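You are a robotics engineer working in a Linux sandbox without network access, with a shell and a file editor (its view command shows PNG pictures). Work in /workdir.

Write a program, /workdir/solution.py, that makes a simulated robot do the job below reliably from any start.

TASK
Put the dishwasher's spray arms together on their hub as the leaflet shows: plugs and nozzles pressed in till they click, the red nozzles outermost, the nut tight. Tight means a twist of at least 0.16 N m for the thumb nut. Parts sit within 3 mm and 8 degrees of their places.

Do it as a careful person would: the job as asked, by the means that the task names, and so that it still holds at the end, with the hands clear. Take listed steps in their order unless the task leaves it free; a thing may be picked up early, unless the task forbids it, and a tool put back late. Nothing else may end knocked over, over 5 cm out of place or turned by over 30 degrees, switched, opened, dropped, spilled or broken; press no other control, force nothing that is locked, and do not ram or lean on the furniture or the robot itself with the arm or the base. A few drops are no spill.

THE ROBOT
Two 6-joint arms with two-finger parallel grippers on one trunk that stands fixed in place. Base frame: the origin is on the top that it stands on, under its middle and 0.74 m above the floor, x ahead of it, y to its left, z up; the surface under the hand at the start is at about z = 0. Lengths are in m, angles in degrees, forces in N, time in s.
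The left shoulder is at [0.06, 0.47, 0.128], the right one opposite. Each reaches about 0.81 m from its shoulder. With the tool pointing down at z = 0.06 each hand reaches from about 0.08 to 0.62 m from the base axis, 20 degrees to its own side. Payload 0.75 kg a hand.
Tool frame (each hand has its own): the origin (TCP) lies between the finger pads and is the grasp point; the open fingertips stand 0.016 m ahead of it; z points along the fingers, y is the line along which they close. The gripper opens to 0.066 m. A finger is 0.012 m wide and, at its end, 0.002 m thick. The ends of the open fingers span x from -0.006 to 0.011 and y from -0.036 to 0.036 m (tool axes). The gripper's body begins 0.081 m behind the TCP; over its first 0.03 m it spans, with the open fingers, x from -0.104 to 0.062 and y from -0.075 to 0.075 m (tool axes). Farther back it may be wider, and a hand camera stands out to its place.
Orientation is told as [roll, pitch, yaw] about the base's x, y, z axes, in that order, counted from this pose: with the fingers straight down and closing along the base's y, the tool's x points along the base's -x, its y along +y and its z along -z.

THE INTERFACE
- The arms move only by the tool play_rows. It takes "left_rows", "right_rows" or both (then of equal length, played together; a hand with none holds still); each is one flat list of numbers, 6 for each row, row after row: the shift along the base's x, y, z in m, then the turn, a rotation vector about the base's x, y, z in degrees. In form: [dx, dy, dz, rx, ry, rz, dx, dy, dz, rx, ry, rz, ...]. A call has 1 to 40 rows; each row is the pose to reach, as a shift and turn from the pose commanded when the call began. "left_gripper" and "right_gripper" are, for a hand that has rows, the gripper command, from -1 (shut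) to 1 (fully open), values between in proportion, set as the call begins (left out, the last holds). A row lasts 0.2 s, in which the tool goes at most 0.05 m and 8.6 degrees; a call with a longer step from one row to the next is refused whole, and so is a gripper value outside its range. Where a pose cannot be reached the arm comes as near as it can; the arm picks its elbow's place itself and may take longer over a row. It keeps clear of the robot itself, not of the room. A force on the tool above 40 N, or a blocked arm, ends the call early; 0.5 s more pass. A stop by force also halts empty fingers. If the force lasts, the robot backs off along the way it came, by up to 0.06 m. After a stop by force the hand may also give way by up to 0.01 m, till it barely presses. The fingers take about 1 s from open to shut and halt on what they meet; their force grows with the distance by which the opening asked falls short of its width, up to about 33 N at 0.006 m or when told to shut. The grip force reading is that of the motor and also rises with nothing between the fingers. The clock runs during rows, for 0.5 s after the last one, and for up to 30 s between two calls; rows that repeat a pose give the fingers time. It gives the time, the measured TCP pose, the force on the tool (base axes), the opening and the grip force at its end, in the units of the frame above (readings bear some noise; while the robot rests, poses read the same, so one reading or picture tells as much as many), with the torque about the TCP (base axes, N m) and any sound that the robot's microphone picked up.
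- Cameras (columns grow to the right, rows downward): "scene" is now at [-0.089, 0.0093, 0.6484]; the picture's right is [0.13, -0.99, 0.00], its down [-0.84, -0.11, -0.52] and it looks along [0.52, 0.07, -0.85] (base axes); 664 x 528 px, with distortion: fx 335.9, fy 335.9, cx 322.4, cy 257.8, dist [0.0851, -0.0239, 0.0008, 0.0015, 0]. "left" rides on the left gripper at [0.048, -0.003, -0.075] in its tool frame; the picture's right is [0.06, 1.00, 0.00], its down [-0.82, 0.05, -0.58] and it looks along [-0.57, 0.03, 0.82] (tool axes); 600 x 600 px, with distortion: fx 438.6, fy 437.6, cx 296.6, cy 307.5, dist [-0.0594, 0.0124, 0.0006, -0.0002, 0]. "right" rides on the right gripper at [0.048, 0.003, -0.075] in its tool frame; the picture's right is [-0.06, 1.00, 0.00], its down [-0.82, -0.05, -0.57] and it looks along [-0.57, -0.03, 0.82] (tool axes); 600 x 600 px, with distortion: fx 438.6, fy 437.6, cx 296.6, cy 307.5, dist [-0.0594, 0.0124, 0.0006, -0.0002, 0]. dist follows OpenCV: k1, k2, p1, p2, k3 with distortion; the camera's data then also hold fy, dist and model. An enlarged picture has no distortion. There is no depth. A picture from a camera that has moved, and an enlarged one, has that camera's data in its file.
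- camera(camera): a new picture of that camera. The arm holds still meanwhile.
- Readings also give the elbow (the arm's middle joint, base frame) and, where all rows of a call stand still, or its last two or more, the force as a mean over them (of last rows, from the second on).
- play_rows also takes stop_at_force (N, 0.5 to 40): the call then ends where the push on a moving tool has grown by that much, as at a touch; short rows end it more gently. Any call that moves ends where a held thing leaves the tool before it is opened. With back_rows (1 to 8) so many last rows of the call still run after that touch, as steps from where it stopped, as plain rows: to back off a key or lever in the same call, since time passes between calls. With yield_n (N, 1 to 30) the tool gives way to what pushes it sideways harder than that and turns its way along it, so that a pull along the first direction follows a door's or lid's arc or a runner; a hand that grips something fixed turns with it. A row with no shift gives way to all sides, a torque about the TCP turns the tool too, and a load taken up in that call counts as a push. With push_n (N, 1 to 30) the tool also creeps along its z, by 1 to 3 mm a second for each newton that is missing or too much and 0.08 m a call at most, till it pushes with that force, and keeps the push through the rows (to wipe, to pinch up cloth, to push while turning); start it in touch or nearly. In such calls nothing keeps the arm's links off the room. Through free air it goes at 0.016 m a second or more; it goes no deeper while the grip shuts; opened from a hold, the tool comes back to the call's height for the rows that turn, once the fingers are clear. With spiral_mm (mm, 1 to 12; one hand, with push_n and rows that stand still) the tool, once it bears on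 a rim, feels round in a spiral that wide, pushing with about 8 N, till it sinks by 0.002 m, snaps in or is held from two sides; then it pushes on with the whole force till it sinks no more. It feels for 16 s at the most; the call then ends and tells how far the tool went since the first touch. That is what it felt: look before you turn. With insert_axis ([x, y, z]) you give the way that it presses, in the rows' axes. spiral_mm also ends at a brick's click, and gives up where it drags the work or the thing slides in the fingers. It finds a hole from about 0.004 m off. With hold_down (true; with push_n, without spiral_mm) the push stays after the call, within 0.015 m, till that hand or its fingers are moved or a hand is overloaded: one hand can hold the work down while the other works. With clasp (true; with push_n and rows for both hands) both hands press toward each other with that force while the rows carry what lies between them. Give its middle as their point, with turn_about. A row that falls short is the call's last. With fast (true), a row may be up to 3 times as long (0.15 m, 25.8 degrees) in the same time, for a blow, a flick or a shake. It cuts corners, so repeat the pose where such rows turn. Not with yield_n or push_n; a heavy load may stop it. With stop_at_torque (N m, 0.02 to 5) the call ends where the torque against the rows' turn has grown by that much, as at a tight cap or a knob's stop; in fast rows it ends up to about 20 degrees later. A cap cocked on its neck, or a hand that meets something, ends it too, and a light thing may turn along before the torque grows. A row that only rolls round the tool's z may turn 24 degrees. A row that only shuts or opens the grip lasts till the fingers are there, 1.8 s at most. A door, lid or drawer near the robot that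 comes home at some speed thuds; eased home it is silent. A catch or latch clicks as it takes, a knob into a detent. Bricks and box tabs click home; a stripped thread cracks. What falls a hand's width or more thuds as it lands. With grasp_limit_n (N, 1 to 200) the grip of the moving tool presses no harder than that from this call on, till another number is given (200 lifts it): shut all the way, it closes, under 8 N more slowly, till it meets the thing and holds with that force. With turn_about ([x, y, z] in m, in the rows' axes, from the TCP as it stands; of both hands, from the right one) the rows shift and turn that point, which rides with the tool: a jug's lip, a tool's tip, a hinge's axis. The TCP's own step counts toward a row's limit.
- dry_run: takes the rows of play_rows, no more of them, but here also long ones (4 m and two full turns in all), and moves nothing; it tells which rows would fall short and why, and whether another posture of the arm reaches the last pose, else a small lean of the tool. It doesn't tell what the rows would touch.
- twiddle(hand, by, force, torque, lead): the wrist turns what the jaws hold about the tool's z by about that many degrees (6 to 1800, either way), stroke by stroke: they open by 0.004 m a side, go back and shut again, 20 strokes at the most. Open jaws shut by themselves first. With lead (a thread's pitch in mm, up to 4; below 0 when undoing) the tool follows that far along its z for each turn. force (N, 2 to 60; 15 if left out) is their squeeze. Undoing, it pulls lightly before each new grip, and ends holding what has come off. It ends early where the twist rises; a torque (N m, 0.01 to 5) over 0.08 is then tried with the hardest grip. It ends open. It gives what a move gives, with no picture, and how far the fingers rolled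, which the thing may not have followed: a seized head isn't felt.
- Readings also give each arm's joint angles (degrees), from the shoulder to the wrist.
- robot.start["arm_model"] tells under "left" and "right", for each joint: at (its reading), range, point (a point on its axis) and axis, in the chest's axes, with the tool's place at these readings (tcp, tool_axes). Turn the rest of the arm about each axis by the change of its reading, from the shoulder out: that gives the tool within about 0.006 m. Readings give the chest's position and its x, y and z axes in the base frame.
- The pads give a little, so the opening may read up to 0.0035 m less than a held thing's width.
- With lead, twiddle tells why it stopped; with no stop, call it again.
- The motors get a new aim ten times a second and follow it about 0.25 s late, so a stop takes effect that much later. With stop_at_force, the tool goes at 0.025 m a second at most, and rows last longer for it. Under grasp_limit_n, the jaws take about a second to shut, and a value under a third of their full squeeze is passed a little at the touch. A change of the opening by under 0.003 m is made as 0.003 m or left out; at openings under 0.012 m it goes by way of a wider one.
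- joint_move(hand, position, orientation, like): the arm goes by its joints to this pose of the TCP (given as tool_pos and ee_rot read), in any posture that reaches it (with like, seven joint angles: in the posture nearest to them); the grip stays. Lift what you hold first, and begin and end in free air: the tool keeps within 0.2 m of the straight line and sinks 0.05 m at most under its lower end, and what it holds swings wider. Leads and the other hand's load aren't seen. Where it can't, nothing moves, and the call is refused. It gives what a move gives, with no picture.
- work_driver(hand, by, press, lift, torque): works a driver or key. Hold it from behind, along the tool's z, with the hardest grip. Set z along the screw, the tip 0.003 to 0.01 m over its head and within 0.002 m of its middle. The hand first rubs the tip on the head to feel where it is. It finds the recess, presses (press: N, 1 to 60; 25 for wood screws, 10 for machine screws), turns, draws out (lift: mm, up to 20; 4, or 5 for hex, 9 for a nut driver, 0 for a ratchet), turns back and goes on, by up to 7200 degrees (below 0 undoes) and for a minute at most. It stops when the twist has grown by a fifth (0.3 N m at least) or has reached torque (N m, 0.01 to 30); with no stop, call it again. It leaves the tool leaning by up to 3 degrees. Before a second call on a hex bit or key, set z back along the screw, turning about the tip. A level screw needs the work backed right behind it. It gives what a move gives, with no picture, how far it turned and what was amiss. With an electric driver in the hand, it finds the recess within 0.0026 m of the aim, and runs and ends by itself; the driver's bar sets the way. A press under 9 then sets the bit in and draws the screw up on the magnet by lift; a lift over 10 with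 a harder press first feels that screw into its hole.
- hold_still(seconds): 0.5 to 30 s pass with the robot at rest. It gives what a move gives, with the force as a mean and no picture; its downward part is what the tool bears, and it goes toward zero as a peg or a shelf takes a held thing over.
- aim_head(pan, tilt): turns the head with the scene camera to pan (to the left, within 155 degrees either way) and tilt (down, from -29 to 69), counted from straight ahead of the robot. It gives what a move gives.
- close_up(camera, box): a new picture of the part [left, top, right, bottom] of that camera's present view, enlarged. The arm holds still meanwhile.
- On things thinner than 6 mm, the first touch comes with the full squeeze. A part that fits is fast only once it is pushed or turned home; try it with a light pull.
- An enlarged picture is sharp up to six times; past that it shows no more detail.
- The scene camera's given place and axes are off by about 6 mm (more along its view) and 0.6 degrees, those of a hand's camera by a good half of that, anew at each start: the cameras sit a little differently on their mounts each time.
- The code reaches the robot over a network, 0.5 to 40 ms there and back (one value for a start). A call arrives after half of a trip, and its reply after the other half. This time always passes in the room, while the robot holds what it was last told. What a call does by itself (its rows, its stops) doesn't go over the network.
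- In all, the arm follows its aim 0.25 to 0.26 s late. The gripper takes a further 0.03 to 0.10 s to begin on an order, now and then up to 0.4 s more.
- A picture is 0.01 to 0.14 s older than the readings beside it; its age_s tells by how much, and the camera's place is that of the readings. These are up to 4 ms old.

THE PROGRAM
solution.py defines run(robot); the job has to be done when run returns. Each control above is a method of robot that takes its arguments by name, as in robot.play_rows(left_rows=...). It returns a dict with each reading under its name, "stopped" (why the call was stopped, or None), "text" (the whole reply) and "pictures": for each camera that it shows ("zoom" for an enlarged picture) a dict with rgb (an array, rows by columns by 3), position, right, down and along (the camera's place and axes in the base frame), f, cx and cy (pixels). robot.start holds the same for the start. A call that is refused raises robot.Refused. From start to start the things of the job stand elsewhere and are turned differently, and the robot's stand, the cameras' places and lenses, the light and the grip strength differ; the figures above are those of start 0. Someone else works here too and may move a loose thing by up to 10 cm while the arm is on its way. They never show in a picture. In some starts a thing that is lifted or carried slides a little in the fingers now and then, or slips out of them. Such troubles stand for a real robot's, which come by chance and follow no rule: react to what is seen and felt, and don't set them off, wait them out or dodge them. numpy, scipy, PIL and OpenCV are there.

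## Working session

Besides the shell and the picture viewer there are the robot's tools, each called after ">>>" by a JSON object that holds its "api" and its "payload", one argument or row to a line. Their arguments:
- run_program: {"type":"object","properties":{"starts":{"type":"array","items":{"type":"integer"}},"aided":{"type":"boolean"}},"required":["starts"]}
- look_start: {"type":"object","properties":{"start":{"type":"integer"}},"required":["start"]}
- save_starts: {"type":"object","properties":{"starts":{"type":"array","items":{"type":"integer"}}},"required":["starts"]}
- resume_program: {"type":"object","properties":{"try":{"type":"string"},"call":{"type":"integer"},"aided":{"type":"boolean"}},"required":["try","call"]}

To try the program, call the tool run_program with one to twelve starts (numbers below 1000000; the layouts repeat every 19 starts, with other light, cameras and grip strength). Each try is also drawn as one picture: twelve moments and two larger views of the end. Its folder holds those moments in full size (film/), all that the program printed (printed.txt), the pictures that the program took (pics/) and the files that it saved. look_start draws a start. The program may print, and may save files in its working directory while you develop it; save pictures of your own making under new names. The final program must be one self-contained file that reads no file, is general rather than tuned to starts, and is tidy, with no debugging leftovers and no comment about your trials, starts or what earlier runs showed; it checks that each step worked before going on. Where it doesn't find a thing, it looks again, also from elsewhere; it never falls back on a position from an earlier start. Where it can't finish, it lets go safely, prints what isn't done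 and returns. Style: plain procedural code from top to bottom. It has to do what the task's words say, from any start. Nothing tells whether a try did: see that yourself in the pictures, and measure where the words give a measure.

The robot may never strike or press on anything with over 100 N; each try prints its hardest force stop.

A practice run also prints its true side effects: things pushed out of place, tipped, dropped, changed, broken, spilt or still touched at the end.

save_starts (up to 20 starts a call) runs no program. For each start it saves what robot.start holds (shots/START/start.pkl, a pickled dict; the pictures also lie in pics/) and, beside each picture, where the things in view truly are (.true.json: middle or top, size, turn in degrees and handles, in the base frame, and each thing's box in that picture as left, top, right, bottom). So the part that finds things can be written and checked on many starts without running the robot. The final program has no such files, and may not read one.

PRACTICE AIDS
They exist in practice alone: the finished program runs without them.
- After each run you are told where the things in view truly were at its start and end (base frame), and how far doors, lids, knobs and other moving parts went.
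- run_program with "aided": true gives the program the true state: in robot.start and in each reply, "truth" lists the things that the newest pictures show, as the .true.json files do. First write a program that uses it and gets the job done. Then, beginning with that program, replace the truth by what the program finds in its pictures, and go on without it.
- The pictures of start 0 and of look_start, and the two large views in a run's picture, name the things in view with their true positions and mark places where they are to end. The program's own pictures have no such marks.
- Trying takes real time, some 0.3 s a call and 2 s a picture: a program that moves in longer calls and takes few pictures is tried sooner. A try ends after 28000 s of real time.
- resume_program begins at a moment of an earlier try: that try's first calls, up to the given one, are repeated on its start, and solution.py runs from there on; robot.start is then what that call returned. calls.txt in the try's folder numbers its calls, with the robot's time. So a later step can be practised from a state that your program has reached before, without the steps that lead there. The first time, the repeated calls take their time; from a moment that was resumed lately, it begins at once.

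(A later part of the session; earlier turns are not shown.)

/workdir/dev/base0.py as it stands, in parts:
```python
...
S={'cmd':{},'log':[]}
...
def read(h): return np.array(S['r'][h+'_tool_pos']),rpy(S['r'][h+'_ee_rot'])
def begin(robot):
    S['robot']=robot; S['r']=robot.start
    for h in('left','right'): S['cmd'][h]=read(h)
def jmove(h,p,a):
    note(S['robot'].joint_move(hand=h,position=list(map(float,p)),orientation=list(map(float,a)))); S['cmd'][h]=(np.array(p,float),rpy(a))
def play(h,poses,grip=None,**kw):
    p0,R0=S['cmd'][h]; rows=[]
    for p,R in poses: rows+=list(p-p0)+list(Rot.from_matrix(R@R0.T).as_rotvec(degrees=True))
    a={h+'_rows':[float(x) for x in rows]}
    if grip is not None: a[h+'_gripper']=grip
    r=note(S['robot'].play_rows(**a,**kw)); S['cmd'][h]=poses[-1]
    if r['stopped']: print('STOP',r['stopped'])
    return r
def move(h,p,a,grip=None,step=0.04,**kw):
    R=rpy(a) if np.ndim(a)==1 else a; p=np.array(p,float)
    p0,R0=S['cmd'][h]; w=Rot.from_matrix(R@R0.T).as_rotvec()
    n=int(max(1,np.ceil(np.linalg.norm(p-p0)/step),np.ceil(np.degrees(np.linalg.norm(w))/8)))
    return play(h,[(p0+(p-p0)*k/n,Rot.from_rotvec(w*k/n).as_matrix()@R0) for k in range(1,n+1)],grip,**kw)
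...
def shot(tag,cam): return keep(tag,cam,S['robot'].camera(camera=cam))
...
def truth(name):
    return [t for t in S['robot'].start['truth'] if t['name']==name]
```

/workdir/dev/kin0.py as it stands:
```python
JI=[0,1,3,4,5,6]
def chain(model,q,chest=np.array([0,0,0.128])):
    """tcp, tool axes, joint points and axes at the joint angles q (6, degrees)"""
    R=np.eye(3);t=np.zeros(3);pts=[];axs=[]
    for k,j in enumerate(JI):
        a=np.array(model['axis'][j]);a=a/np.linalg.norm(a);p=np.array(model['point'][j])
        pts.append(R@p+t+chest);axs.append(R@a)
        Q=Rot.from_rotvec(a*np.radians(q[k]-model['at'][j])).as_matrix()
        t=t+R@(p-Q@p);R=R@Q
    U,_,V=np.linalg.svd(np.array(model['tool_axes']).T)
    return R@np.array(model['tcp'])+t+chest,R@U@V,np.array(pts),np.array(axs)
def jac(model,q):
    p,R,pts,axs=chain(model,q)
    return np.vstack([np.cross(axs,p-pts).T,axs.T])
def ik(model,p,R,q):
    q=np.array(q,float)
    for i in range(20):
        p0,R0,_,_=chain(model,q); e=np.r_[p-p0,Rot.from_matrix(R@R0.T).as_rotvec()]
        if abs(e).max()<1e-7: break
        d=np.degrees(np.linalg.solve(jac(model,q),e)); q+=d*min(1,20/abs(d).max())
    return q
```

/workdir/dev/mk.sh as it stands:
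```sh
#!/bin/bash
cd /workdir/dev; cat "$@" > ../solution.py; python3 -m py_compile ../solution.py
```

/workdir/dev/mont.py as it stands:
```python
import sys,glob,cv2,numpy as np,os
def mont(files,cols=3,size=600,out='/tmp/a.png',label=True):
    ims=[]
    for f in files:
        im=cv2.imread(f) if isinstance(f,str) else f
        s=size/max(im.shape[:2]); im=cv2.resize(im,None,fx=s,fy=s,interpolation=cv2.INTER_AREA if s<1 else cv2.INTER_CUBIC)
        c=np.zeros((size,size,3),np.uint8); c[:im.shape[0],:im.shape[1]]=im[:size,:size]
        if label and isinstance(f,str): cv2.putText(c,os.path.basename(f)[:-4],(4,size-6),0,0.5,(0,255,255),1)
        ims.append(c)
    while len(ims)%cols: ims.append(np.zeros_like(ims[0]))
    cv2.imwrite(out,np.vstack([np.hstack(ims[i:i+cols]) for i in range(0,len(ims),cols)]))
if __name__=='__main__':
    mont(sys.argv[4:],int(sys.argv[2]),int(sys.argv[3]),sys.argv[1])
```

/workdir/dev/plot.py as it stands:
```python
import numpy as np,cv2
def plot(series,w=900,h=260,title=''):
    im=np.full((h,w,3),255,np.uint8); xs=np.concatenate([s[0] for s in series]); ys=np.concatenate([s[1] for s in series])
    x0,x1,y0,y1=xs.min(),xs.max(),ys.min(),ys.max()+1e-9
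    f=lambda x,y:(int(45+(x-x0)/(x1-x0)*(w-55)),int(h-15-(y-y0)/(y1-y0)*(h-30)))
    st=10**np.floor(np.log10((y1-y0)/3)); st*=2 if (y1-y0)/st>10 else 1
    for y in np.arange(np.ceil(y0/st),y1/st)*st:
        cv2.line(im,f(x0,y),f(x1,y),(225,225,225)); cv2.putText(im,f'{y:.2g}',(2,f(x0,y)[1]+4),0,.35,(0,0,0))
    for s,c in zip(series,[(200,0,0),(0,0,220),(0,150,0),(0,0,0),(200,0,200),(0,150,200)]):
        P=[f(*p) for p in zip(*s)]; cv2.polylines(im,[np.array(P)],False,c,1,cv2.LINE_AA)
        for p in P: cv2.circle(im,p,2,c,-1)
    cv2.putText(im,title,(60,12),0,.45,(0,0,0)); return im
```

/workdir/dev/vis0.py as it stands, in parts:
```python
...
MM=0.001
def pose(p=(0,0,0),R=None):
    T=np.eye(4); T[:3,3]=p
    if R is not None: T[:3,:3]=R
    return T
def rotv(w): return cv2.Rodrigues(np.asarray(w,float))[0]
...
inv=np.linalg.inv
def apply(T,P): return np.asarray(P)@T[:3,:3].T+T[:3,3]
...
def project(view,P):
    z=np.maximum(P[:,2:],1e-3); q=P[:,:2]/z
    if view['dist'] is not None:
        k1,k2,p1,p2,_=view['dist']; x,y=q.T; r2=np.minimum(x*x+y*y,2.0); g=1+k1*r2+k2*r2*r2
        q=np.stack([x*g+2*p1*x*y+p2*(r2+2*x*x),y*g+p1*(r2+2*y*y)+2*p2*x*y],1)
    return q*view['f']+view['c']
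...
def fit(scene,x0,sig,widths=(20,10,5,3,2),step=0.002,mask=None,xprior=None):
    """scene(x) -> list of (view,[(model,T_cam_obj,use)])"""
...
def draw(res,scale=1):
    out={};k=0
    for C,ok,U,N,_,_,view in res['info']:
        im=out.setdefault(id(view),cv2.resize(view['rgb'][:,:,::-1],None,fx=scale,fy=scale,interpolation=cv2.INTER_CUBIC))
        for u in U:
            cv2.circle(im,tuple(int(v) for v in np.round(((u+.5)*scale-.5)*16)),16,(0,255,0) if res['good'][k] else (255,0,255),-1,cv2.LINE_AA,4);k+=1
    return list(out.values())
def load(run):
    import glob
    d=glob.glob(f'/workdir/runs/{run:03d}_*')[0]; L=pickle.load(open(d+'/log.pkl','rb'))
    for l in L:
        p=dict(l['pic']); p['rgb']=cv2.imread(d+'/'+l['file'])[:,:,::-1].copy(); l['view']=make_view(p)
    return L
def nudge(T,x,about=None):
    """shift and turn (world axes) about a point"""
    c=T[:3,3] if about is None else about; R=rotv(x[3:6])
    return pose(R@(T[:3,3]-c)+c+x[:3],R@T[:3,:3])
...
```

>>> {"api": "run_program", "payload": {
  "starts": [1],
  "aided": true
}}

```text
start 1: the program ran to its end; ended at 100 s after 96 calls; force stops 0; side effects: none; picture: runs/007_start1/film.png
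truly, at the start (base frame, m): spray arm hub middle [0.335, 0.046, 0.073], turned 170.0 degrees; bearing ring middle [0.285, 0.231, 0.01], turned -90.0 degrees; wide wash arm middle [0.355, 0.394, 0.019], turned 0.0 degrees; spacer bush middle [0.414, 0.234, 0.015], turned 28.0 degrees; narrow rinse arm middle [0.355, 0.309, 0.016], turned 0.0 degrees; flush plug middle [0.452, -0.208, 0.017], turned -93.0 degrees; flush plug middle [0.448, -0.288, 0.017], turned -93.0 degrees; white nozzle middle [0.267, -0.198, 0.018], turned -93.0 degrees; white nozzle middle [0.263, -0.278, 0.018], turned -93.0 degrees; white nozzle middle [0.349, -0.362, 0.018], turned -93.0 degrees; white nozzle middle [0.357, -0.203, 0.018], turned -93.0 degrees; red nozzle middle [0.272, -0.41, 0.014], turned -112.0 degrees; red nozzle middle [0.353, -0.282, 0.018], turned -93.0 degrees; thumb nut middle [0.444, -0.367, 0.015], turned -93.0 degrees; nozzle tray middle [0.363, -0.288, 0.007], turned -93.0 degrees; spray arm tray middle [0.355, 0.319, 0.006], turned -90.0 degrees
truly, at the end (base frame, m): spray arm hub middle [0.335, 0.046, 0.073], turned 170.0 degrees; bearing ring middle [0.285, 0.231, 0.01], turned -90.0 degrees; wide wash arm middle [0.355, 0.394, 0.019], turned 0.0 degrees; spacer bush middle [0.414, 0.234, 0.015], turned 28.0 degrees; narrow rinse arm middle [0.355, 0.309, 0.016], turned 0.0 degrees; flush plug middle [0.452, -0.208, 0.017], turned -93.0 degrees; flush plug middle [0.448, -0.288, 0.017], turned -93.0 degrees; white nozzle middle [0.267, -0.198, 0.018], turned -93.0 degrees; white nozzle middle [0.263, -0.278, 0.018], turned -93.0 degrees; white nozzle middle [0.349, -0.362, 0.018], turned -93.0 degrees; white nozzle middle [0.357, -0.203, 0.018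], turned -93.0 degrees; red nozzle middle [0.272, -0.41, 0.014], turned -112.0 degrees; red nozzle middle [0.353, -0.282, 0.018], turned -93.0 degrees; thumb nut middle [0.444, -0.367, 0.015], turned -93.0 degrees; nozzle tray middle [0.363, -0.288, 0.007], turned -93.0 degrees; spray arm tray middle [0.355, 0.319, 0.006], turned -90.0 degrees
```

```bash
cd /workdir/dev; rm /tmp/a.png; python3 -c "
from plot import *
import glob
r=np.load(sorted(glob.glob('../runs/*/rec.npy'))[-1]); k=np.arange(len(r))
ims=[plot([(k,r[:,1+j]),(k,r[:,7+j])],title=f'j{j} cmd blue, read red') for j in range(6)]
cv2.imwrite('/tmp/a.png',np.vstack([np.hstack(ims[i:i+2]) for i in (0,2,4)]))"
```

```text
(no output)
```

View /tmp/a.png

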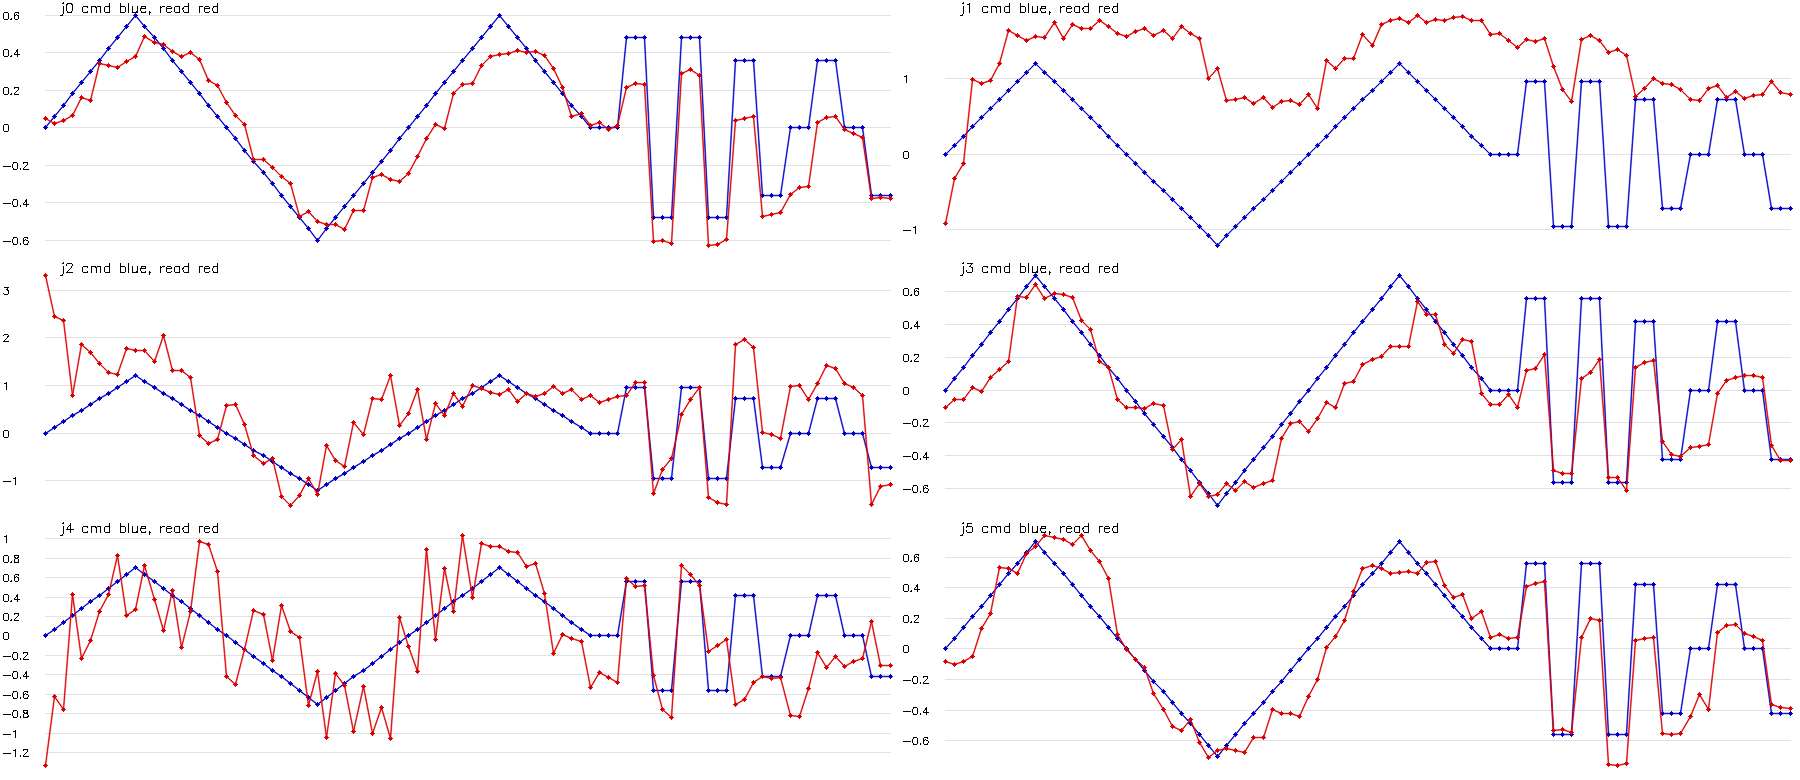

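```bash
cd /workdir/dev; cat > e4.py <<'E'
def run(robot):
    begin(robot); h='left'; M=robot.start['arm_model'][h]; pickle.dump(robot.start['arm_model'],open('model.pkl','wb'))
    def joints(): return ik(M,*read(h),np.array(S['r'][h+'_joint angles'])[JI])
    jmove(h,[0.40,0.2,0.22],[0,0,0]); move(h,[0.42,0.19,0.15],[0,0,0])
    q0=ik(M,*S['cmd'][h],joints()); rec=[]
    amp=np.array([.6,1.2,1.2,.7,.7,.7])
    def step(q,n=1):
        r=play(h,[chain(M,q)[:2]]*n); rec.append(np.r_[r['t'],q-q0,joints()-q0,r[h+'_contact_force'],read(h)[0]])
    for f in np.r_[np.arange(0,1,.1),np.arange(1,-1,-.1),np.arange(-1,1,.1),np.arange(1,0,-.1)]: step(q0+amp*f)
    for i in range(4): step(q0,10)
    for f in (.8,-.8,.8,-.8,.6,-.6,0,.6,0,-.6): step(q0+amp*f); step(q0+amp*f); step(q0+amp*f,10)
    np.save('rec.npy',np.array(rec))
    c=np.array(truth('spray arm hub')[0]['centre'])
    move(h,[0.40,0.19,0.2],[0,0,0]); move(h,[c[0],c[1],0.2],[0,0,0]); move(h,[c[0],c[1],0.115],[0,0,0],step=.02); shot('a',h)
    def say(t,r): print(t,r[h+'_tool_pos'],r[h+'_ee_rot'],r[h+'_contact_force'],r[h+'_width'],r[h+'_grip_force'],r['stopped'],[(x['centre'],x['tilt']) for x in robot.camera(camera='scene')['truth'] if 'hub' in x['name']])
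    say('shut',play(h,[S['cmd'][h]]*8,grip=-1)); shot('a',h)
    for k in range(5):
        p,R=S['cmd'][h]; say('up',move(h,p+[0,0,.008],R,step=.004))
    for k in range(5):
        p,R=S['cmd'][h]; say('dn',move(h,p-[0,0,.008],R,step=.004))
    for k in range(6):
        p,R=S['cmd'][h]; say('x',move(h,p-[0.015,0,0],R,step=.004))
    say('open',play(h,[S['cmd'][h]]*8,grip=1)); p,R=S['cmd'][h]; move(h,p+[0,0,.1],R)
E
./mk.sh base0.py kin0.py e4.py
```

```text
(no output)
```

>>> {"api": "run_program", "payload": {
  "starts": [0],
  "aided": true
}}

```text
start 0: the program ran to its end; ended at 127 s after 138 calls; force stops 0; side effects: none; picture: runs/008_start0/film.png
truly, at the start (base frame, m): spray arm hub middle [0.319, 0.113, 0.073], turned -174.0 degrees; bearing ring middle [0.259, 0.286, 0.01], turned -92.0 degrees; wide wash arm middle [0.335, 0.447, 0.019], turned -2.0 degrees; spacer bush middle [0.398, 0.28, 0.015], turned 166.0 degrees; narrow rinse arm middle [0.332, 0.362, 0.016], turned -2.0 degrees; flush plug middle [0.438, -0.138, 0.017], turned -84.0 degrees; flush plug middle [0.446, -0.218, 0.017], turned -84.0 degrees; white nozzle middle [0.254, -0.157, 0.018], turned -84.0 degrees; white nozzle middle [0.262, -0.237, 0.018], turned -84.0 degrees; white nozzle middle [0.36, -0.307, 0.018], turned -84.0 degrees; white nozzle middle [0.344, -0.148, 0.018], turned -84.0 degrees; red nozzle middle [0.261, -0.369, 0.014], turned -179.0 degrees; red nozzle middle [0.352, -0.228, 0.018], turned -84.0 degrees; thumb nut middle [0.455, -0.297, 0.015], turned -84.0 degrees; nozzle tray middle [0.362, -0.231, 0.007], turned -84.0 degrees; spray arm tray middle [0.332, 0.372, 0.006], turned -92.0 degrees
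truly, at the end (base frame, m): spray arm hub middle [0.302, 0.111, 0.073], turned -175.0 degrees; bearing ring middle [0.259, 0.286, 0.01], turned -92.0 degrees; wide wash arm middle [0.335, 0.447, 0.019], turned -2.0 degrees; spacer bush middle [0.398, 0.28, 0.015], turned 166.0 degrees; narrow rinse arm middle [0.332, 0.362, 0.016], turned -2.0 degrees; flush plug middle [0.438, -0.138, 0.017], turned -84.0 degrees; flush plug middle [0.446, -0.218, 0.017], turned -84.0 degrees; white nozzle middle [0.254, -0.157, 0.018], turned -84.0 degrees; white nozzle middle [0.262, -0.237, 0.018], turned -84.0 degrees; white nozzle middle [0.36, -0.307, 0.018], turned -84.0 degrees; white nozzle middle [0.344, -0.148, 0.018], turned -84.0 degrees; red nozzle middle [0.261, -0.369, 0.014], turned -179.0 degrees; red nozzle middle [0.352, -0.228, 0.018], turned -84.0 degrees; thumb nut middle [0.455, -0.297, 0.015], turned -84.0 degrees; nozzle tray middle [0.362, -0.231, 0.007], turned -84.0 degrees; spray arm tray middle [0.332, 0.372, 0.006], turned -92.0 degrees
shut [0.3198, 0.1155, 0.1109] [0.6, 0.3, 0.3] [0.8, -1.1, 6.4] 0.0138 32.6 None [([0.319, 0.113, 0.073], 0)]
up [0.3194, 0.1155, 0.1111] [0.7, 0.3, 0.1] [0.6, -1.0, -8.0] 0.0137 33.5 None [([0.319, 0.113, 0.073], 0)]
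up [0.3162, 0.1192, 0.1116] [2.2, 1.4, 0.2] [-6.5, 8.7, -16.3] 0.0137 33.2 None [([0.315, 0.118, 0.073], 0)]
up [0.3132, 0.1183, 0.1163] [2.7, 1.9, -0.4] [-6.1, 8.2, -18.0] 0.0137 32.8 None [([0.312, 0.117, 0.073], 1)]
up [0.3127, 0.1176, 0.1215] [2.9, 2.2, -0.5] [-4.7, 5.9, -19.6] 0.0137 32.9 None [([0.311, 0.117, 0.074], 1)]
up [0.3127, 0.117, 0.1277] [3.1, 2.3, -0.3] [-3.7, 4.9, -20.2] 0.0137 33.1 None [([0.311, 0.117, 0.074], 1)]
dn [0.3131, 0.1172, 0.1279] [3.1, 2.3, -0.3] [0.4, -0.8, -1.4] 0.0137 33.2 None [([0.311, 0.117, 0.074], 1)]
dn [0.3137, 0.1176, 0.1278] [2.5, 1.8, -0.1] [-3.4, 3.0, 6.5] 0.0137 32.9 None [([0.312, 0.117, 0.074], 1)]
dn [0.3135, 0.1184, 0.1272] [2.0, 1.5, -0.1] [-6.7, 8.2, 12.8] 0.0137 33.2 None [([0.312, 0.117, 0.074], 1)]
dn [0.3147, 0.118, 0.1239] [1.4, 0.8, 0.1] [-5.4, 7.1, 16.5] 0.0137 33.1 None [([0.312, 0.116, 0.073], 0)]
dn [0.3167, 0.1183, 0.1195] [0.9, 0.4, 0.0] [-5.7, 9.1, 17.6] 0.0137 33.0 None [([0.312, 0.116, 0.073], 0)]
x [0.317, 0.1186, 0.1183] [-0.1, -0.8, 1.1] [7.3, -4.6, 15.0] 0.0137 33.5 None [([0.312, 0.116, 0.073], 0)]
x [0.3123, 0.1173, 0.1167] [-0.8, -1.8, 1.8] [18.0, -14.0, 7.9] 0.0142 32.8 None [([0.309, 0.114, 0.073], 0)]
STOP stopped in row 4 (left hand): the held thing left the tool; the commanded pose is now the measured one
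x [0.2736, 0.1129, 0.1074] [0.8, 0.3, -0.3] [0.6, -0.8, 1.6] 0.0 24.6 stopped in row 4 (left hand): the held thing left the tool; the commanded pose is now the measured one [([0.302, 0.111, 0.073], 0)]
x [0.2602, 0.1122, 0.1041] [1.4, 0.5, -0.3] [4.7, -8.7, 0.0] 0.0 24.3 None [([0.302, 0.111, 0.073], 0)]
x [0.2455, 0.1124, 0.1045] [1.3, 0.4, -0.2] [4.5, -8.5, -0.1] 0.0 24.7 None [([0.302, 0.111, 0.073], 0)]
x [0.23, 0.1122, 0.1038] [1.4, 0.4, -0.2] [3.4, -8.5, 0.2] 0.0 24.7 None [([0.302, 0.111, 0.073], 0)]
open [0.2298, 0.1124, 0.1039] [1.3, 0.4, -0.2] [2.8, -4.9, -0.9] 0.066 0.0 None [([0.302, 0.111, 0.073], 0)]
```

```bash
cd /workdir/dev; rm /tmp/a.png; cat $(ls -d ../runs/* | tail -1)/printed.txt | head -8; python3 -c "
from plot import *
import glob
r=np.load(sorted(glob.glob('../runs/*/rec.npy'))[-1]); k=np.arange(len(r))
ims=[plot([(k,r[:,1+j]),(k,r[:,7+j])],title=f'j{j} cmd blue, read red') for j in range(6)]
cv2.imwrite('/tmp/a.png',np.vstack([np.hstack(ims[i:i+2]) for i in (0,2,4)]))"
```

```text
shut [0.3198, 0.1155, 0.1109] [0.6, 0.3, 0.3] [0.8, -1.1, 6.4] 0.0138 32.6 None [([0.319, 0.113, 0.073], 0)]
up [0.3194, 0.1155, 0.1111] [0.7, 0.3, 0.1] [0.6, -1.0, -8.0] 0.0137 33.5 None [([0.319, 0.113, 0.073], 0)]
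up [0.3162, 0.1192, 0.1116] [2.2, 1.4, 0.2] [-6.5, 8.7, -16.3] 0.0137 33.2 None [([0.315, 0.118, 0.073], 0)]
up [0.3132, 0.1183, 0.1163] [2.7, 1.9, -0.4] [-6.1, 8.2, -18.0] 0.0137 32.8 None [([0.312, 0.117, 0.073], 1)]
up [0.3127, 0.1176, 0.1215] [2.9, 2.2, -0.5] [-4.7, 5.9, -19.6] 0.0137 32.9 None [([0.311, 0.117, 0.074], 1)]
up [0.3127, 0.117, 0.1277] [3.1, 2.3, -0.3] [-3.7, 4.9, -20.2] 0.0137 33.1 None [([0.311, 0.117, 0.074], 1)]
dn [0.3131, 0.1172, 0.1279] [3.1, 2.3, -0.3] [0.4, -0.8, -1.4] 0.0137 33.2 None [([0.311, 0.117, 0.074], 1)]
dn [0.3137, 0.1176, 0.1278] [2.5, 1.8, -0.1] [-3.4, 3.0, 6.5] 0.0137 32.9 None [([0.312, 0.117, 0.074], 1)]
```

View /tmp/a.png

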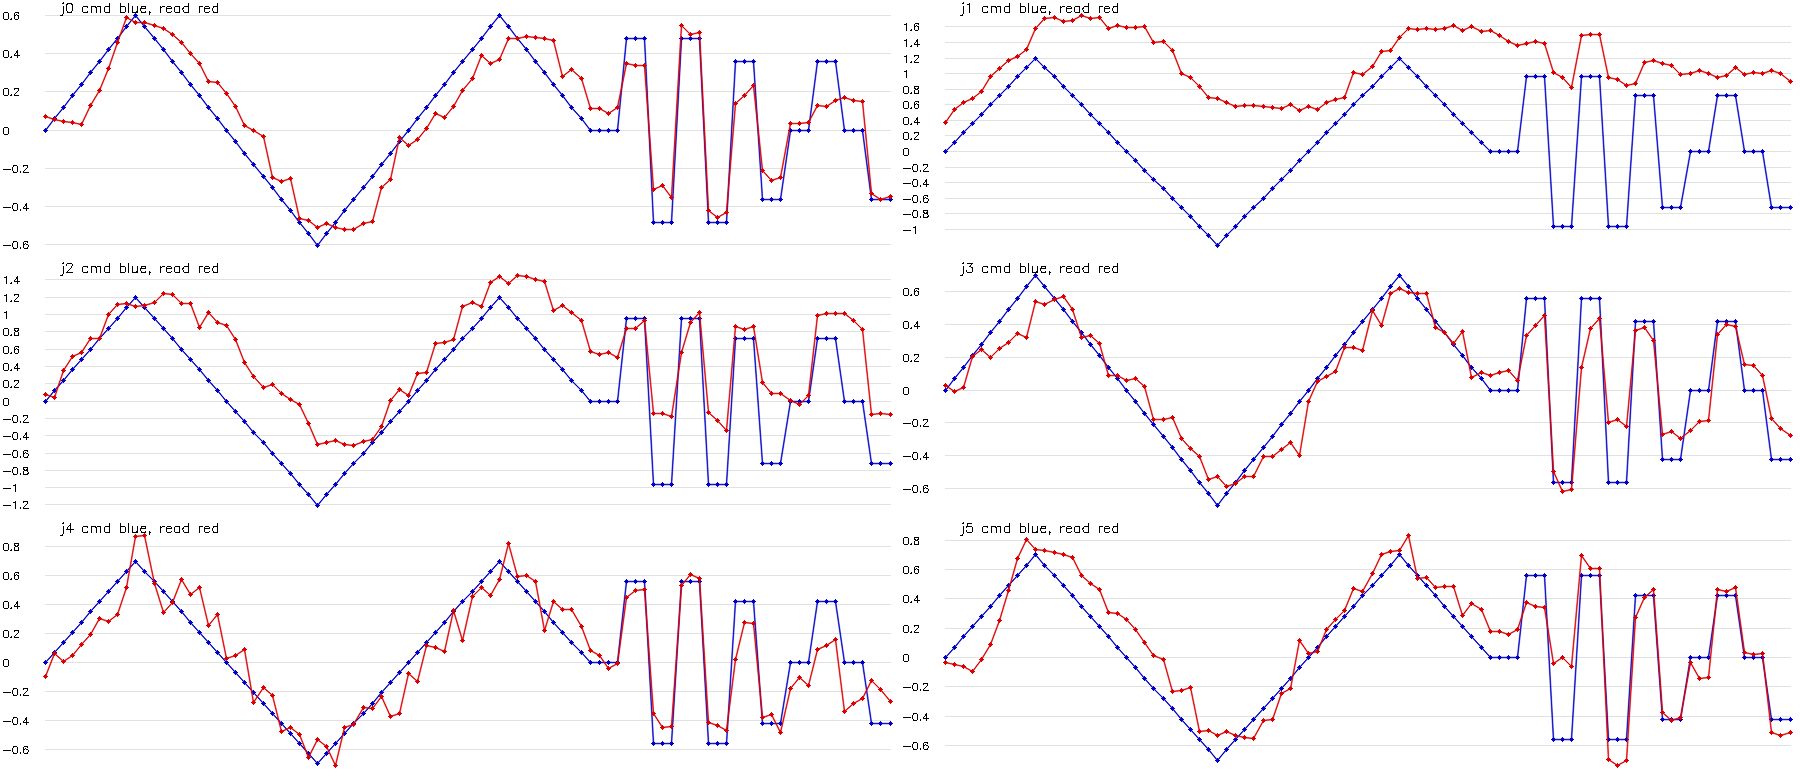

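```bash
cd /workdir/dev; cat > e5.py <<'E'
def run(robot):
    begin(robot); h='left'; M=robot.start['arm_model'][h]
    np.set_printoptions(precision=2,suppress=True,linewidth=180)
    def joints(): return ik(M,*read(h),np.array(S['r'][h+'_joint angles'])[JI])
    jmove(h,[0.40,0.2,0.22],[0,0,0]); move(h,[0.42,0.19,0.15],[0,0,0])
    p0,R0=S['cmd'][h]; q0=ik(M,p0,R0,joints())
    def say(t,r): print(t,(read(h)[0]-p0)*1000,r[h+'_ee_rot'],joints()-q0,r.get(h+'_mean force'))
    for i in range(4): say('zero',play(h,[(p0,R0)]*5))
    for i in range(8): say('tiny',play(h,[(p0+[0,0,1e-5*(i%2*2-1)],R0)]*5))
    for i in range(8): say('0.2mm',play(h,[(p0+[0,0,1e-4*(i%2*2-1)],R0)]*5))
    for i in range(8): say('1mm',play(h,[(p0+[0,0,5e-4*(i%2*2-1)],R0)]*5))
    for i in range(8): say('ramp',play(h,[(p0+[0,0,5e-4*(i%2*2-1)*f],R0) for f in np.linspace(-1,1,12)]))
    for i in range(8):
        move(h,p0+[0,0,.03],R0); say('fast',move(h,p0,R0,step=.015))
    for i in range(8):
        move(h,p0+[0,0,.03],R0); say('slow',move(h,p0,R0,step=.002))
E
./mk.sh base0.py kin0.py e5.py
```

```text
(no output)
```

>>> {"api": "run_program", "payload": {
  "starts": [0],
  "aided": true
}}

```text
start 0: the program ran to its end; ended at 115 s after 70 calls; force stops 0; side effects: none; picture: runs/009_start0/film.png
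truly, at the start (base frame, m): spray arm hub middle [0.319, 0.113, 0.073], turned -174.0 degrees; bearing ring middle [0.259, 0.286, 0.01], turned -92.0 degrees; wide wash arm middle [0.335, 0.447, 0.019], turned -2.0 degrees; spacer bush middle [0.398, 0.28, 0.015], turned 166.0 degrees; narrow rinse arm middle [0.332, 0.362, 0.016], turned -2.0 degrees; flush plug middle [0.438, -0.138, 0.017], turned -84.0 degrees; flush plug middle [0.446, -0.218, 0.017], turned -84.0 degrees; white nozzle middle [0.254, -0.157, 0.018], turned -84.0 degrees; white nozzle middle [0.262, -0.237, 0.018], turned -84.0 degrees; white nozzle middle [0.36, -0.307, 0.018], turned -84.0 degrees; white nozzle middle [0.344, -0.148, 0.018], turned -84.0 degrees; red nozzle middle [0.261, -0.369, 0.014], turned -179.0 degrees; red nozzle middle [0.352, -0.228, 0.018], turned -84.0 degrees; thumb nut middle [0.455, -0.297, 0.015], turned -84.0 degrees; nozzle tray middle [0.362, -0.231, 0.007], turned -84.0 degrees; spray arm tray middle [0.332, 0.372, 0.006], turned -92.0 degrees
truly, at the end (base frame, m): spray arm hub middle [0.319, 0.113, 0.073], turned -174.0 degrees; bearing ring middle [0.259, 0.286, 0.01], turned -92.0 degrees; wide wash arm middle [0.335, 0.447, 0.019], turned -2.0 degrees; spacer bush middle [0.398, 0.28, 0.015], turned 166.0 degrees; narrow rinse arm middle [0.332, 0.362, 0.016], turned -2.0 degrees; flush plug middle [0.438, -0.138, 0.017], turned -84.0 degrees; flush plug middle [0.446, -0.218, 0.017], turned -84.0 degrees; white nozzle middle [0.254, -0.157, 0.018], turned -84.0 degrees; white nozzle middle [0.262, -0.237, 0.018], turned -84.0 degrees; white nozzle middle [0.36, -0.307, 0.018], turned -84.0 degrees; white nozzle middle [0.344, -0.148,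 0.018], turned -84.0 degrees; red nozzle middle [0.261, -0.369, 0.014], turned -179.0 degrees; red nozzle middle [0.352, -0.228, 0.018], turned -84.0 degrees; thumb nut middle [0.455, -0.297, 0.015], turned -84.0 degrees; nozzle tray middle [0.362, -0.231, 0.007], turned -84.0 degrees; spray arm tray middle [0.332, 0.372, 0.006], turned -92.0 degrees
 -7.8] [0.6, 0.8, 0.0] [-0.03  0.7   0.43  0.02 -0.13 -0.03] [1.81, -1.46, 1.77]
1mm [-0.8  0.9 -7.9] [0.6, 0.8, 0.0] [-0.04  0.7   0.46  0.02 -0.15 -0.04] [0.76, -0.69, 0.64]
1mm [-0.8  0.9 -8.1] [0.6, 0.8, 0.0] [-0.04  0.7   0.49  0.02 -0.19 -0.04] [2.19, -1.85, 1.74]
1mm [-0.5  0.9 -8.1] [0.6, 0.8, 0.0] [-0.06  0.75  0.41  0.02 -0.16 -0.06] [0.66, -0.98, 0.42]
1mm [-0.6  0.9 -8.1] [0.6, 0.9, 0.0] [-0.08  0.79  0.35  0.08 -0.06 -0.09] [0.95, -0.52, 0.34]
1mm [-0.6  1.  -8.2] [0.6, 0.9, 0.0] [-0.09  0.78  0.39  0.08 -0.09 -0.1 ] [0.59, -0.43, 0.47]
ramp [-0.7  1.  -8.3] [0.7, 0.9, 0.0] [-0.04  0.81  0.36 -0.   -0.03 -0.05] None
ramp [-0.7  1.  -8.4] [0.7, 0.9, 0.0] [-0.04  0.81  0.38 -0.   -0.05 -0.05] None
ramp [-0.7  1.1 -8.4] [0.7, 0.9, 0.0] [-0.05  0.8   0.39 -0.   -0.06 -0.06] None
ramp [-0.7  1.1 -8.4] [0.7, 0.9, 0.0] [-0.05  0.8   0.39 -0.   -0.06 -0.06] None
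ramp [-0.8  1.1 -8.4] [0.7, 0.9, 0.0] [-0.05  0.79  0.42 -0.   -0.06 -0.05] None
ramp [-0.8  1.1 -8.5] [0.7, 0.9, 0.0] [-0.05  0.79  0.43 -0.   -0.08 -0.05] None
ramp [-0.8  1.  -8.4] [0.7, 0.9, 0.0] [-0.04  0.8   0.4  -0.   -0.06 -0.04] None
ramp [-0.8  1.  -8.4] [0.7, 0.9, 0.0] [-0.04  0.8   0.4  -0.   -0.06 -0.04] None
fast [-0.7  0.7 -6.9] [0.6, 0.8, 0.0] [-0.02  0.71  0.25  0.02  0.04 -0.03] None
fast [-0.4  0.5 -6.4] [0.6, 0.8, 0.0] [-0.03  0.76  0.07  0.02  0.17 -0.03] None
fast [-0.4  0.5 -6.1] [0.5, 0.7, 0.0] [-0.03  0.66  0.17  0.03  0.03 -0.04] None
fast [-0.7  1.  -6.9] [0.6, 0.8, 0.0] [-0.05  0.67  0.31  0.02  0.02 -0.06] None
fast [-0.4  0.4 -5.5] [0.5, 0.7, 0.0] [-0.02  0.65  0.07  0.03  0.14 -0.03] None
fast [-0.7  0.8 -6.6] [0.6, 0.8, 0.0] [-0.03  0.68  0.23  0.02  0.09 -0.04] None
fast [-0.9  0.6 -5.6] [0.6, 0.8, 0.0] [ 0.    0.65  0.09  0.02  0.26 -0.  ] None
fast [-0.4  0.7 -6.1] [0.5, 0.7, 0.0] [-0.05  0.63  0.21  0.03  0.02 -0.06] None
slow [-0.7  0.4 -5.5] [0.5, 0.7, 0.0] [-0.    0.6   0.14  0.04  0.12 -0.01] None
slow [-0.3  0.4 -4.9] [0.5, 0.6, 0.0] [-0.    0.59  0.04 -0.03  0.15 -0.  ] None
slow [-0.5  0.4 -4.8] [0.5, 0.6, 0.0] [ 0.01  0.56  0.07 -0.03  0.15  0.01] None
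slow [-0.1  0.3 -4.8] [0.4, 0.6, 0.0] [-0.04  0.59  0.02  0.05  0.11 -0.05] None
slow [-0.3  0.4 -4.2] [0.4, 0.6, 0.0] [-0.04  0.53  0.    0.05  0.19 -0.05] None
slow [-0.2  0.4 -4.4] [0.4, 0.5, 0.0] [-0.02  0.49  0.09 -0.01  0.06 -0.02] None
slow [-0.2  0.4 -4.4] [0.4, 0.5, 0.0] [-0.02  0.49  0.09 -0.01  0.06 -0.02] None
slow [-0.8  0.8 -5.4] [0.5, 0.7, 0.0] [-0.03  0.53  0.23  0.03  0.1  -0.04] None
```

```bash
cd /workdir/dev; cat $(ls -d ../runs/* | tail -1)/printed.txt | head -32
```

```text
zero [-0.7 -0.1 -3.5] [0.2, 0.3, -0.3] [ 0.05  0.25  0.29  0.02 -0.18 -0.25] [0.55, -0.63, 3.21]
zero [-0.7  0.  -3.8] [0.3, 0.4, -0.3] [ 0.05  0.35  0.2   0.01 -0.05 -0.25] [0.13, -0.46, 2.78]
zero [-0.7  0.  -4.1] [0.3, 0.4, -0.3] [ 0.05  0.36  0.24  0.01 -0.1  -0.25] [-0.1, -0.19, 2.22]
zero [-0.7  0.1 -4.4] [0.3, 0.4, -0.3] [ 0.04  0.35  0.31  0.01 -0.16 -0.26] [-0.41, 0.07, 2.16]
tiny [-0.5  0.1 -5.5] [0.4, 0.6, 0.0] [ 0.01  0.57  0.18  0.05 -0.04 -0.  ] [-3.05, 2.22, 0.21]
tiny [-0.5  0.1 -5.6] [0.4, 0.6, 0.0] [ 0.01  0.57  0.2   0.05 -0.05 -0.  ] [-3.94, 2.95, -0.37]
tiny [-0.4  0.1 -5.7] [0.4, 0.6, 0.0] [-0.    0.59  0.19  0.05 -0.06 -0.01] [-3.95, 2.57, -0.35]
tiny [-0.4  0.1 -5.8] [0.4, 0.6, 0.0] [-0.    0.6   0.2   0.05 -0.08 -0.01] [-3.5, 2.69, -0.1]
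tiny [-0.3  0.1 -5.9] [0.4, 0.6, 0.0] [-0.01  0.62  0.19  0.05 -0.09 -0.02] [-3.0, 2.18, -0.2]
tiny [-0.3  0.1 -6. ] [0.5, 0.6, 0.0] [ 0.02  0.66  0.14 -0.03 -0.02  0.03] [-2.96, 1.99, 0.21]
tiny [-0.4  0.3 -6.2] [0.5, 0.6, 0.0] [ 0.01  0.63  0.23 -0.03 -0.08  0.01] [-2.7, 2.1, -0.12]
tiny [-0.3  0.3 -6.3] [0.5, 0.6, 0.0] [ 0.    0.65  0.22 -0.03 -0.09  0.01] [-2.37, 1.98, 0.04]
0.2mm [-0.3  0.3 -6.4] [0.5, 0.6, 0.0] [ 0.    0.65  0.24 -0.03 -0.11  0.01] [-1.97, 1.64, 0.37]
0.2mm [-0.4  0.3 -6.5] [0.5, 0.7, 0.0] [-0.01  0.69  0.19  0.04 -0.03 -0.02] [-0.22, 0.61, 1.05]
0.2mm [-0.4  0.3 -6.7] [0.5, 0.7, 0.0] [-0.01  0.7   0.22  0.04 -0.06 -0.02] [-0.29, 0.0, 0.87]
0.2mm [-0.4  0.4 -6.9] [0.5, 0.7, 0.0] [-0.02  0.69  0.27  0.03 -0.1  -0.03] [1.69, -1.64, 1.16]
0.2mm [-0.4  0.5 -7. ] [0.5, 0.7, 0.0] [-0.03  0.68  0.3   0.03 -0.13 -0.04] [1.5, -1.44, 1.41]
0.2mm [-0.5  0.6 -7.2] [0.6, 0.8, 0.0] [-0.03  0.76  0.23  0.02  0.01 -0.03] [1.45, -1.27, 0.94]
0.2mm [-0.6  0.7 -7.3] [0.6, 0.8, 0.0] [-0.03  0.73  0.28  0.02 -0.02 -0.04] [1.19, -0.98, 0.92]
0.2mm [-0.6  0.8 -7.4] [0.6, 0.8, 0.0] [-0.04  0.72  0.32  0.02 -0.04 -0.05] [1.11, -0.93, 0.87]
1mm [-0.7  0.7 -7.6] [0.6, 0.8, 0.0] [-0.02  0.73  0.35  0.02 -0.08 -0.03] [1.25, -1.02, 1.36]
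1mm [-0.7  0.8 -7.7] [0.6, 0.8, 0.0] [-0.03  0.72  0.39  0.02 -0.1  -0.04] [0.0, -0.2, 0.14]
1mm [-0.8  0.8 -7.8] [0.6, 0.8, 0.0] [-0.03  0.7   0.43  0.02 -0.13 -0.03] [1.81, -1.46, 1.77]
1mm [-0.8  0.9 -7.9] [0.6, 0.8, 0.0] [-0.04  0.7   0.46  0.02 -0.15 -0.04] [0.76, -0.69, 0.64]
1mm [-0.8  0.9 -8.1] [0.6, 0.8, 0.0] [-0.04  0.7   0.49  0.02 -0.19 -0.04] [2.19, -1.85, 1.74]
1mm [-0.5  0.9 -8.1] [0.6, 0.8, 0.0] [-0.06  0.75  0.41  0.02 -0.16 -0.06] [0.66, -0.98, 0.42]
1mm [-0.6  0.9 -8.1] [0.6, 0.9, 0.0] [-0.08  0.79  0.35  0.08 -0.06 -0.09] [0.95, -0.52, 0.34]
1mm [-0.6  1.  -8.2] [0.6, 0.9, 0.0] [-0.09  0.78  0.39  0.08 -0.09 -0.1 ] [0.59, -0.43, 0.47]
ramp [-0.7  1.  -8.3] [0.7, 0.9, 0.0] [-0.04  0.81  0.36 -0.   -0.03 -0.05] None
ramp [-0.7  1.  -8.4] [0.7, 0.9, 0.0] [-0.04  0.81  0.38 -0.   -0.05 -0.05] None
ramp [-0.7  1.1 -8.4] [0.7, 0.9, 0.0] [-0.05  0.8   0.39 -0.   -0.06 -0.06] None
ramp [-0.7  1.1 -8.4] [0.7, 0.9, 0.0] [-0.05  0.8   0.39 -0.   -0.06 -0.06] None
```

```bash
cd /workdir/dev; python3 - <<'E'
from vis0 import *
from mont import mont
L=load(5)
ims=[]
for l in L:
    if l['tag']=='g': print(l['file'],l['r']['left_width'],l['r']['left_grip_force'])
for i in (57,58,62,64,66,68):
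    im=L[i]['view']['rgb'][:,:,::-1].astype(float); ims.append((255*(im/255)**.55).astype(np.uint8))
mont(ims,3,600)
E
```

```text
s057_g.png 0.0658 0.0
s059_g.png 0.0499 0.0
s061_g.png 0.0329 0.1
s063_g.png 0.0169 0.1
s065_g.png 0.0058 0.1
s067_g.png 0.0 19.4
```

View /tmp/a.png

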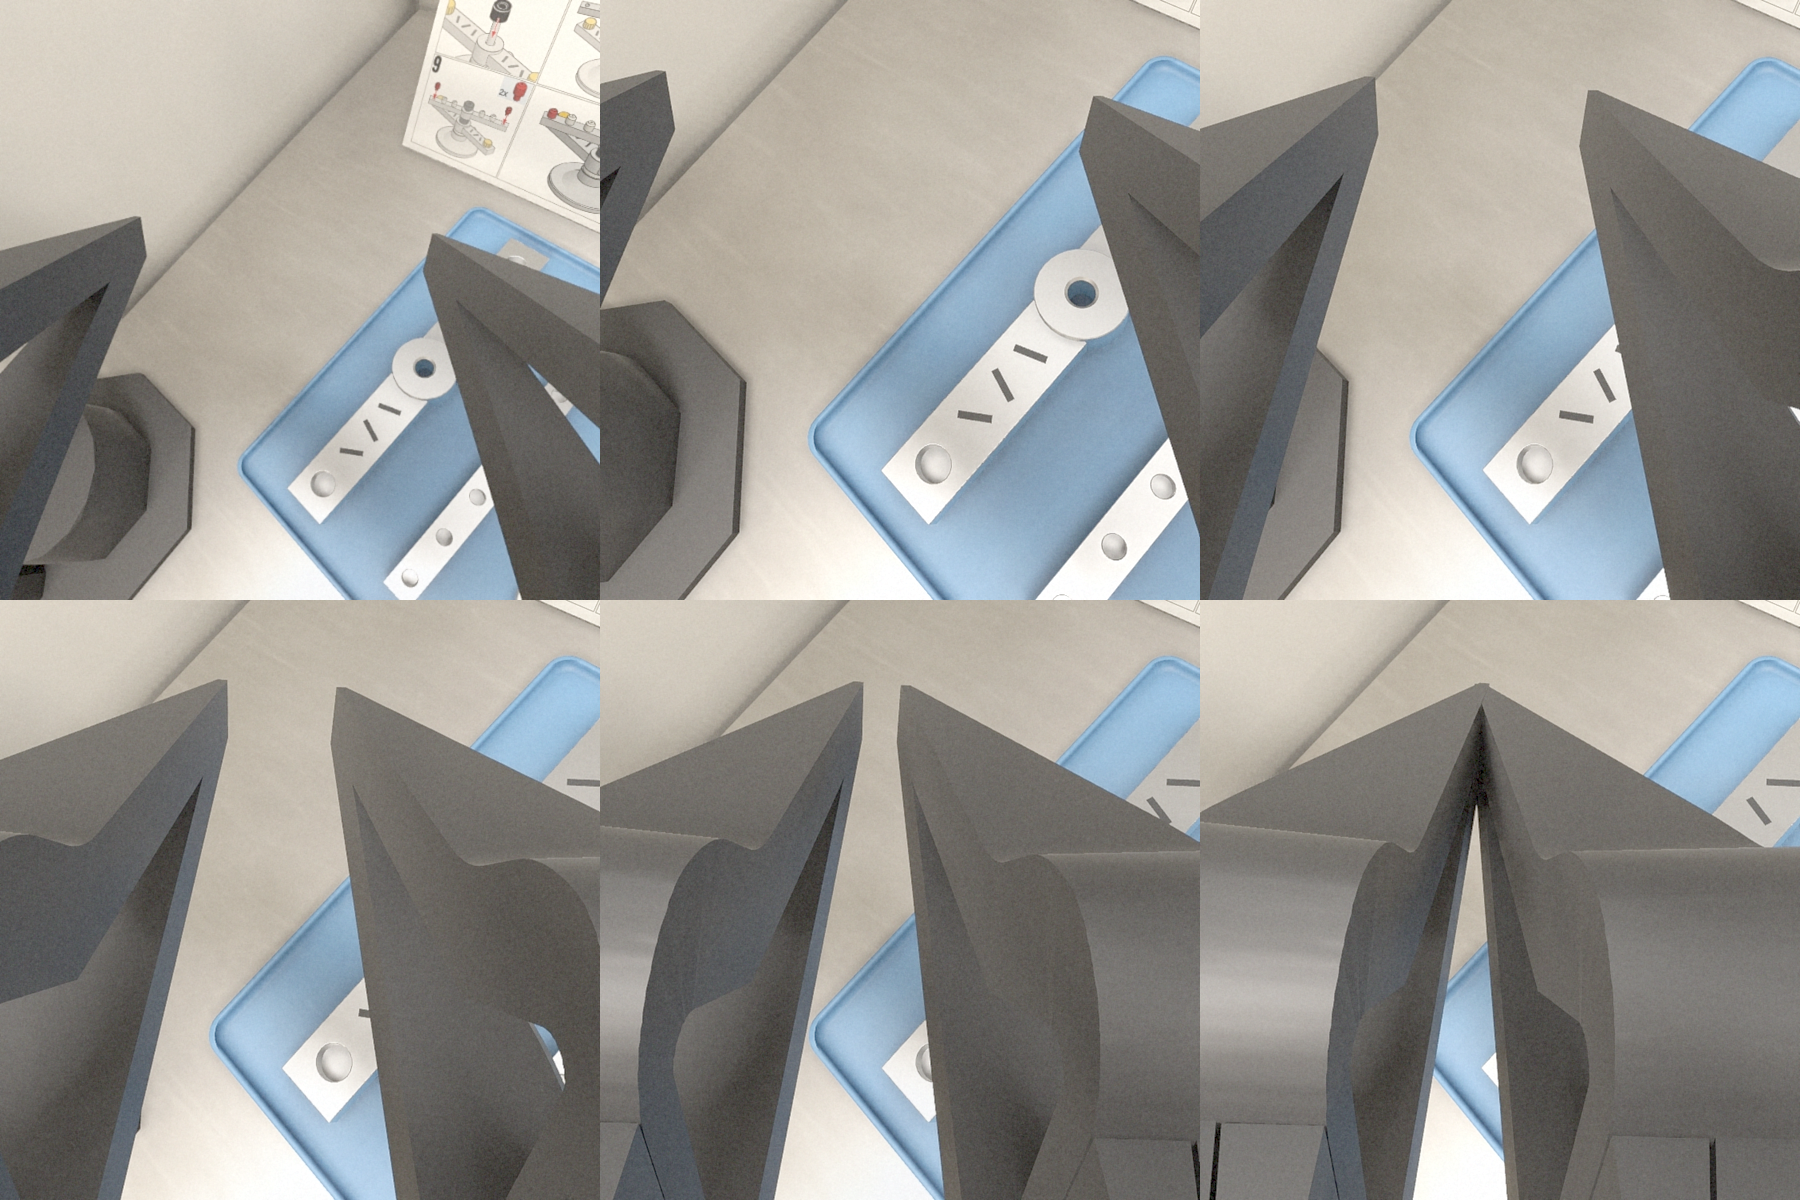

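```bash
cd /workdir/dev; cat > t8.py <<'E'
from vis0 import *
from mont import mont
np.set_printoptions(precision=2,suppress=True,linewidth=180)
L=load(5)
C0=pose(np.array([48.17,-2.69,-74.22])*MM,np.array([[0.0599,-0.8167,-0.5739],[0.9982,0.0491,0.0343],[0.0002,-0.5749,0.8182]]))
C=pose(np.array([1.45,2.33,-0.05])*MM,rotv(np.radians([-.09,.23,-.02])))@C0
# hand-picked corners in the 1.5x close-ups (tip near, tip far; left finger, right finger)
def fm(d,w):
    xa,za,xb,zb,y0,xf,yf,xn,yn,t=d[:10]; lines=[]
    for s in(1,-1):
        P=np.array([[xa,y0,za],[xb,y0,zb],[xf,yf,-30],[xa,y0+t,za],[xn,yn,-15]])*MM; P[:,1]=s*(P[:,1]+w/2)
        lines+=[(P[0],P[1]),(P[1],P[2]),(P[3],P[4])]
    return dict(circles=[],lines=lines,cones=[],hulls=[])
from scipy.optimize import least_squares
obs={58:[(66,71),(74,128),(493,97),(479,151)],62:[(175,77),(178,134),(388,91),(380,146)],64:[(227,81),(227,137),(337,88),(331,143)],66:[(263,82),(262,138),(301,86),(297,142)]}
def res(d):
    o=[]
    for i,uv in obs.items():
        w=L[i]['r']['left_width']; P=np.array([[d[0],-w*500-d[4],d[1]],[d[2],-w*500-d[4],d[3]],[d[0],w*500+d[4],d[1]],[d[2],w*500+d[4],d[3]]])*MM
        o.append(project(L[i]['view'],apply(inv(C),P))-uv)
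    return np.ravel(o)
s=least_squares(res,[6,16,-6,16,0]); print(s.x,abs(s.fun).max())
d=np.r_[s.x,-13,1.5,11,20,1.5]
ids=range(57,67)
for it in range(2):
    def sc(x): return [(L[i]['view'],[(fm(d+x[:10]*1000,L[i]['r']['left_width']+x[16+(i-57)//2]),inv(nudge(C,x[10:16])),1)]) for i in ids]
    r=fit(sc,np.zeros(21),[.003]*10+[1e-6,.001,1e-6,.003,1e-6,.003]+[.0001]*5,widths=(40,20,10,5,3) if it==0 else (5,3,2),step=.001)
    d=d+r['x'][:10]*1000; print(d,r['x'][10:]*1000,r['share'],r['rms'])
mont([draw(r)[i] for i in(0,5,7)],3,600)
E
python3 t8.py
```

```text
[ 8.42 16.62 -1.26 16.45 -0.02] 1.844371330618003
[  8.61  16.42  -1.38  16.59  -0.09 -18.3    4.67  14.82  15.69   1.78] [ 0.   -0.57 -0.   -2.74 -0.   -3.32  0.05 -0.05 -0.03 -0.01  0.04] 0.997716894977169 0.2490223855598275
[  8.59  16.42  -1.38  16.59  -0.09 -18.31   4.68  14.84  15.67   1.83] [ 0.   -0.58  0.   -2.79  0.   -3.4   0.05 -0.05 -0.03 -0.02  0.04] 0.997716894977169 0.2497691447398797
```

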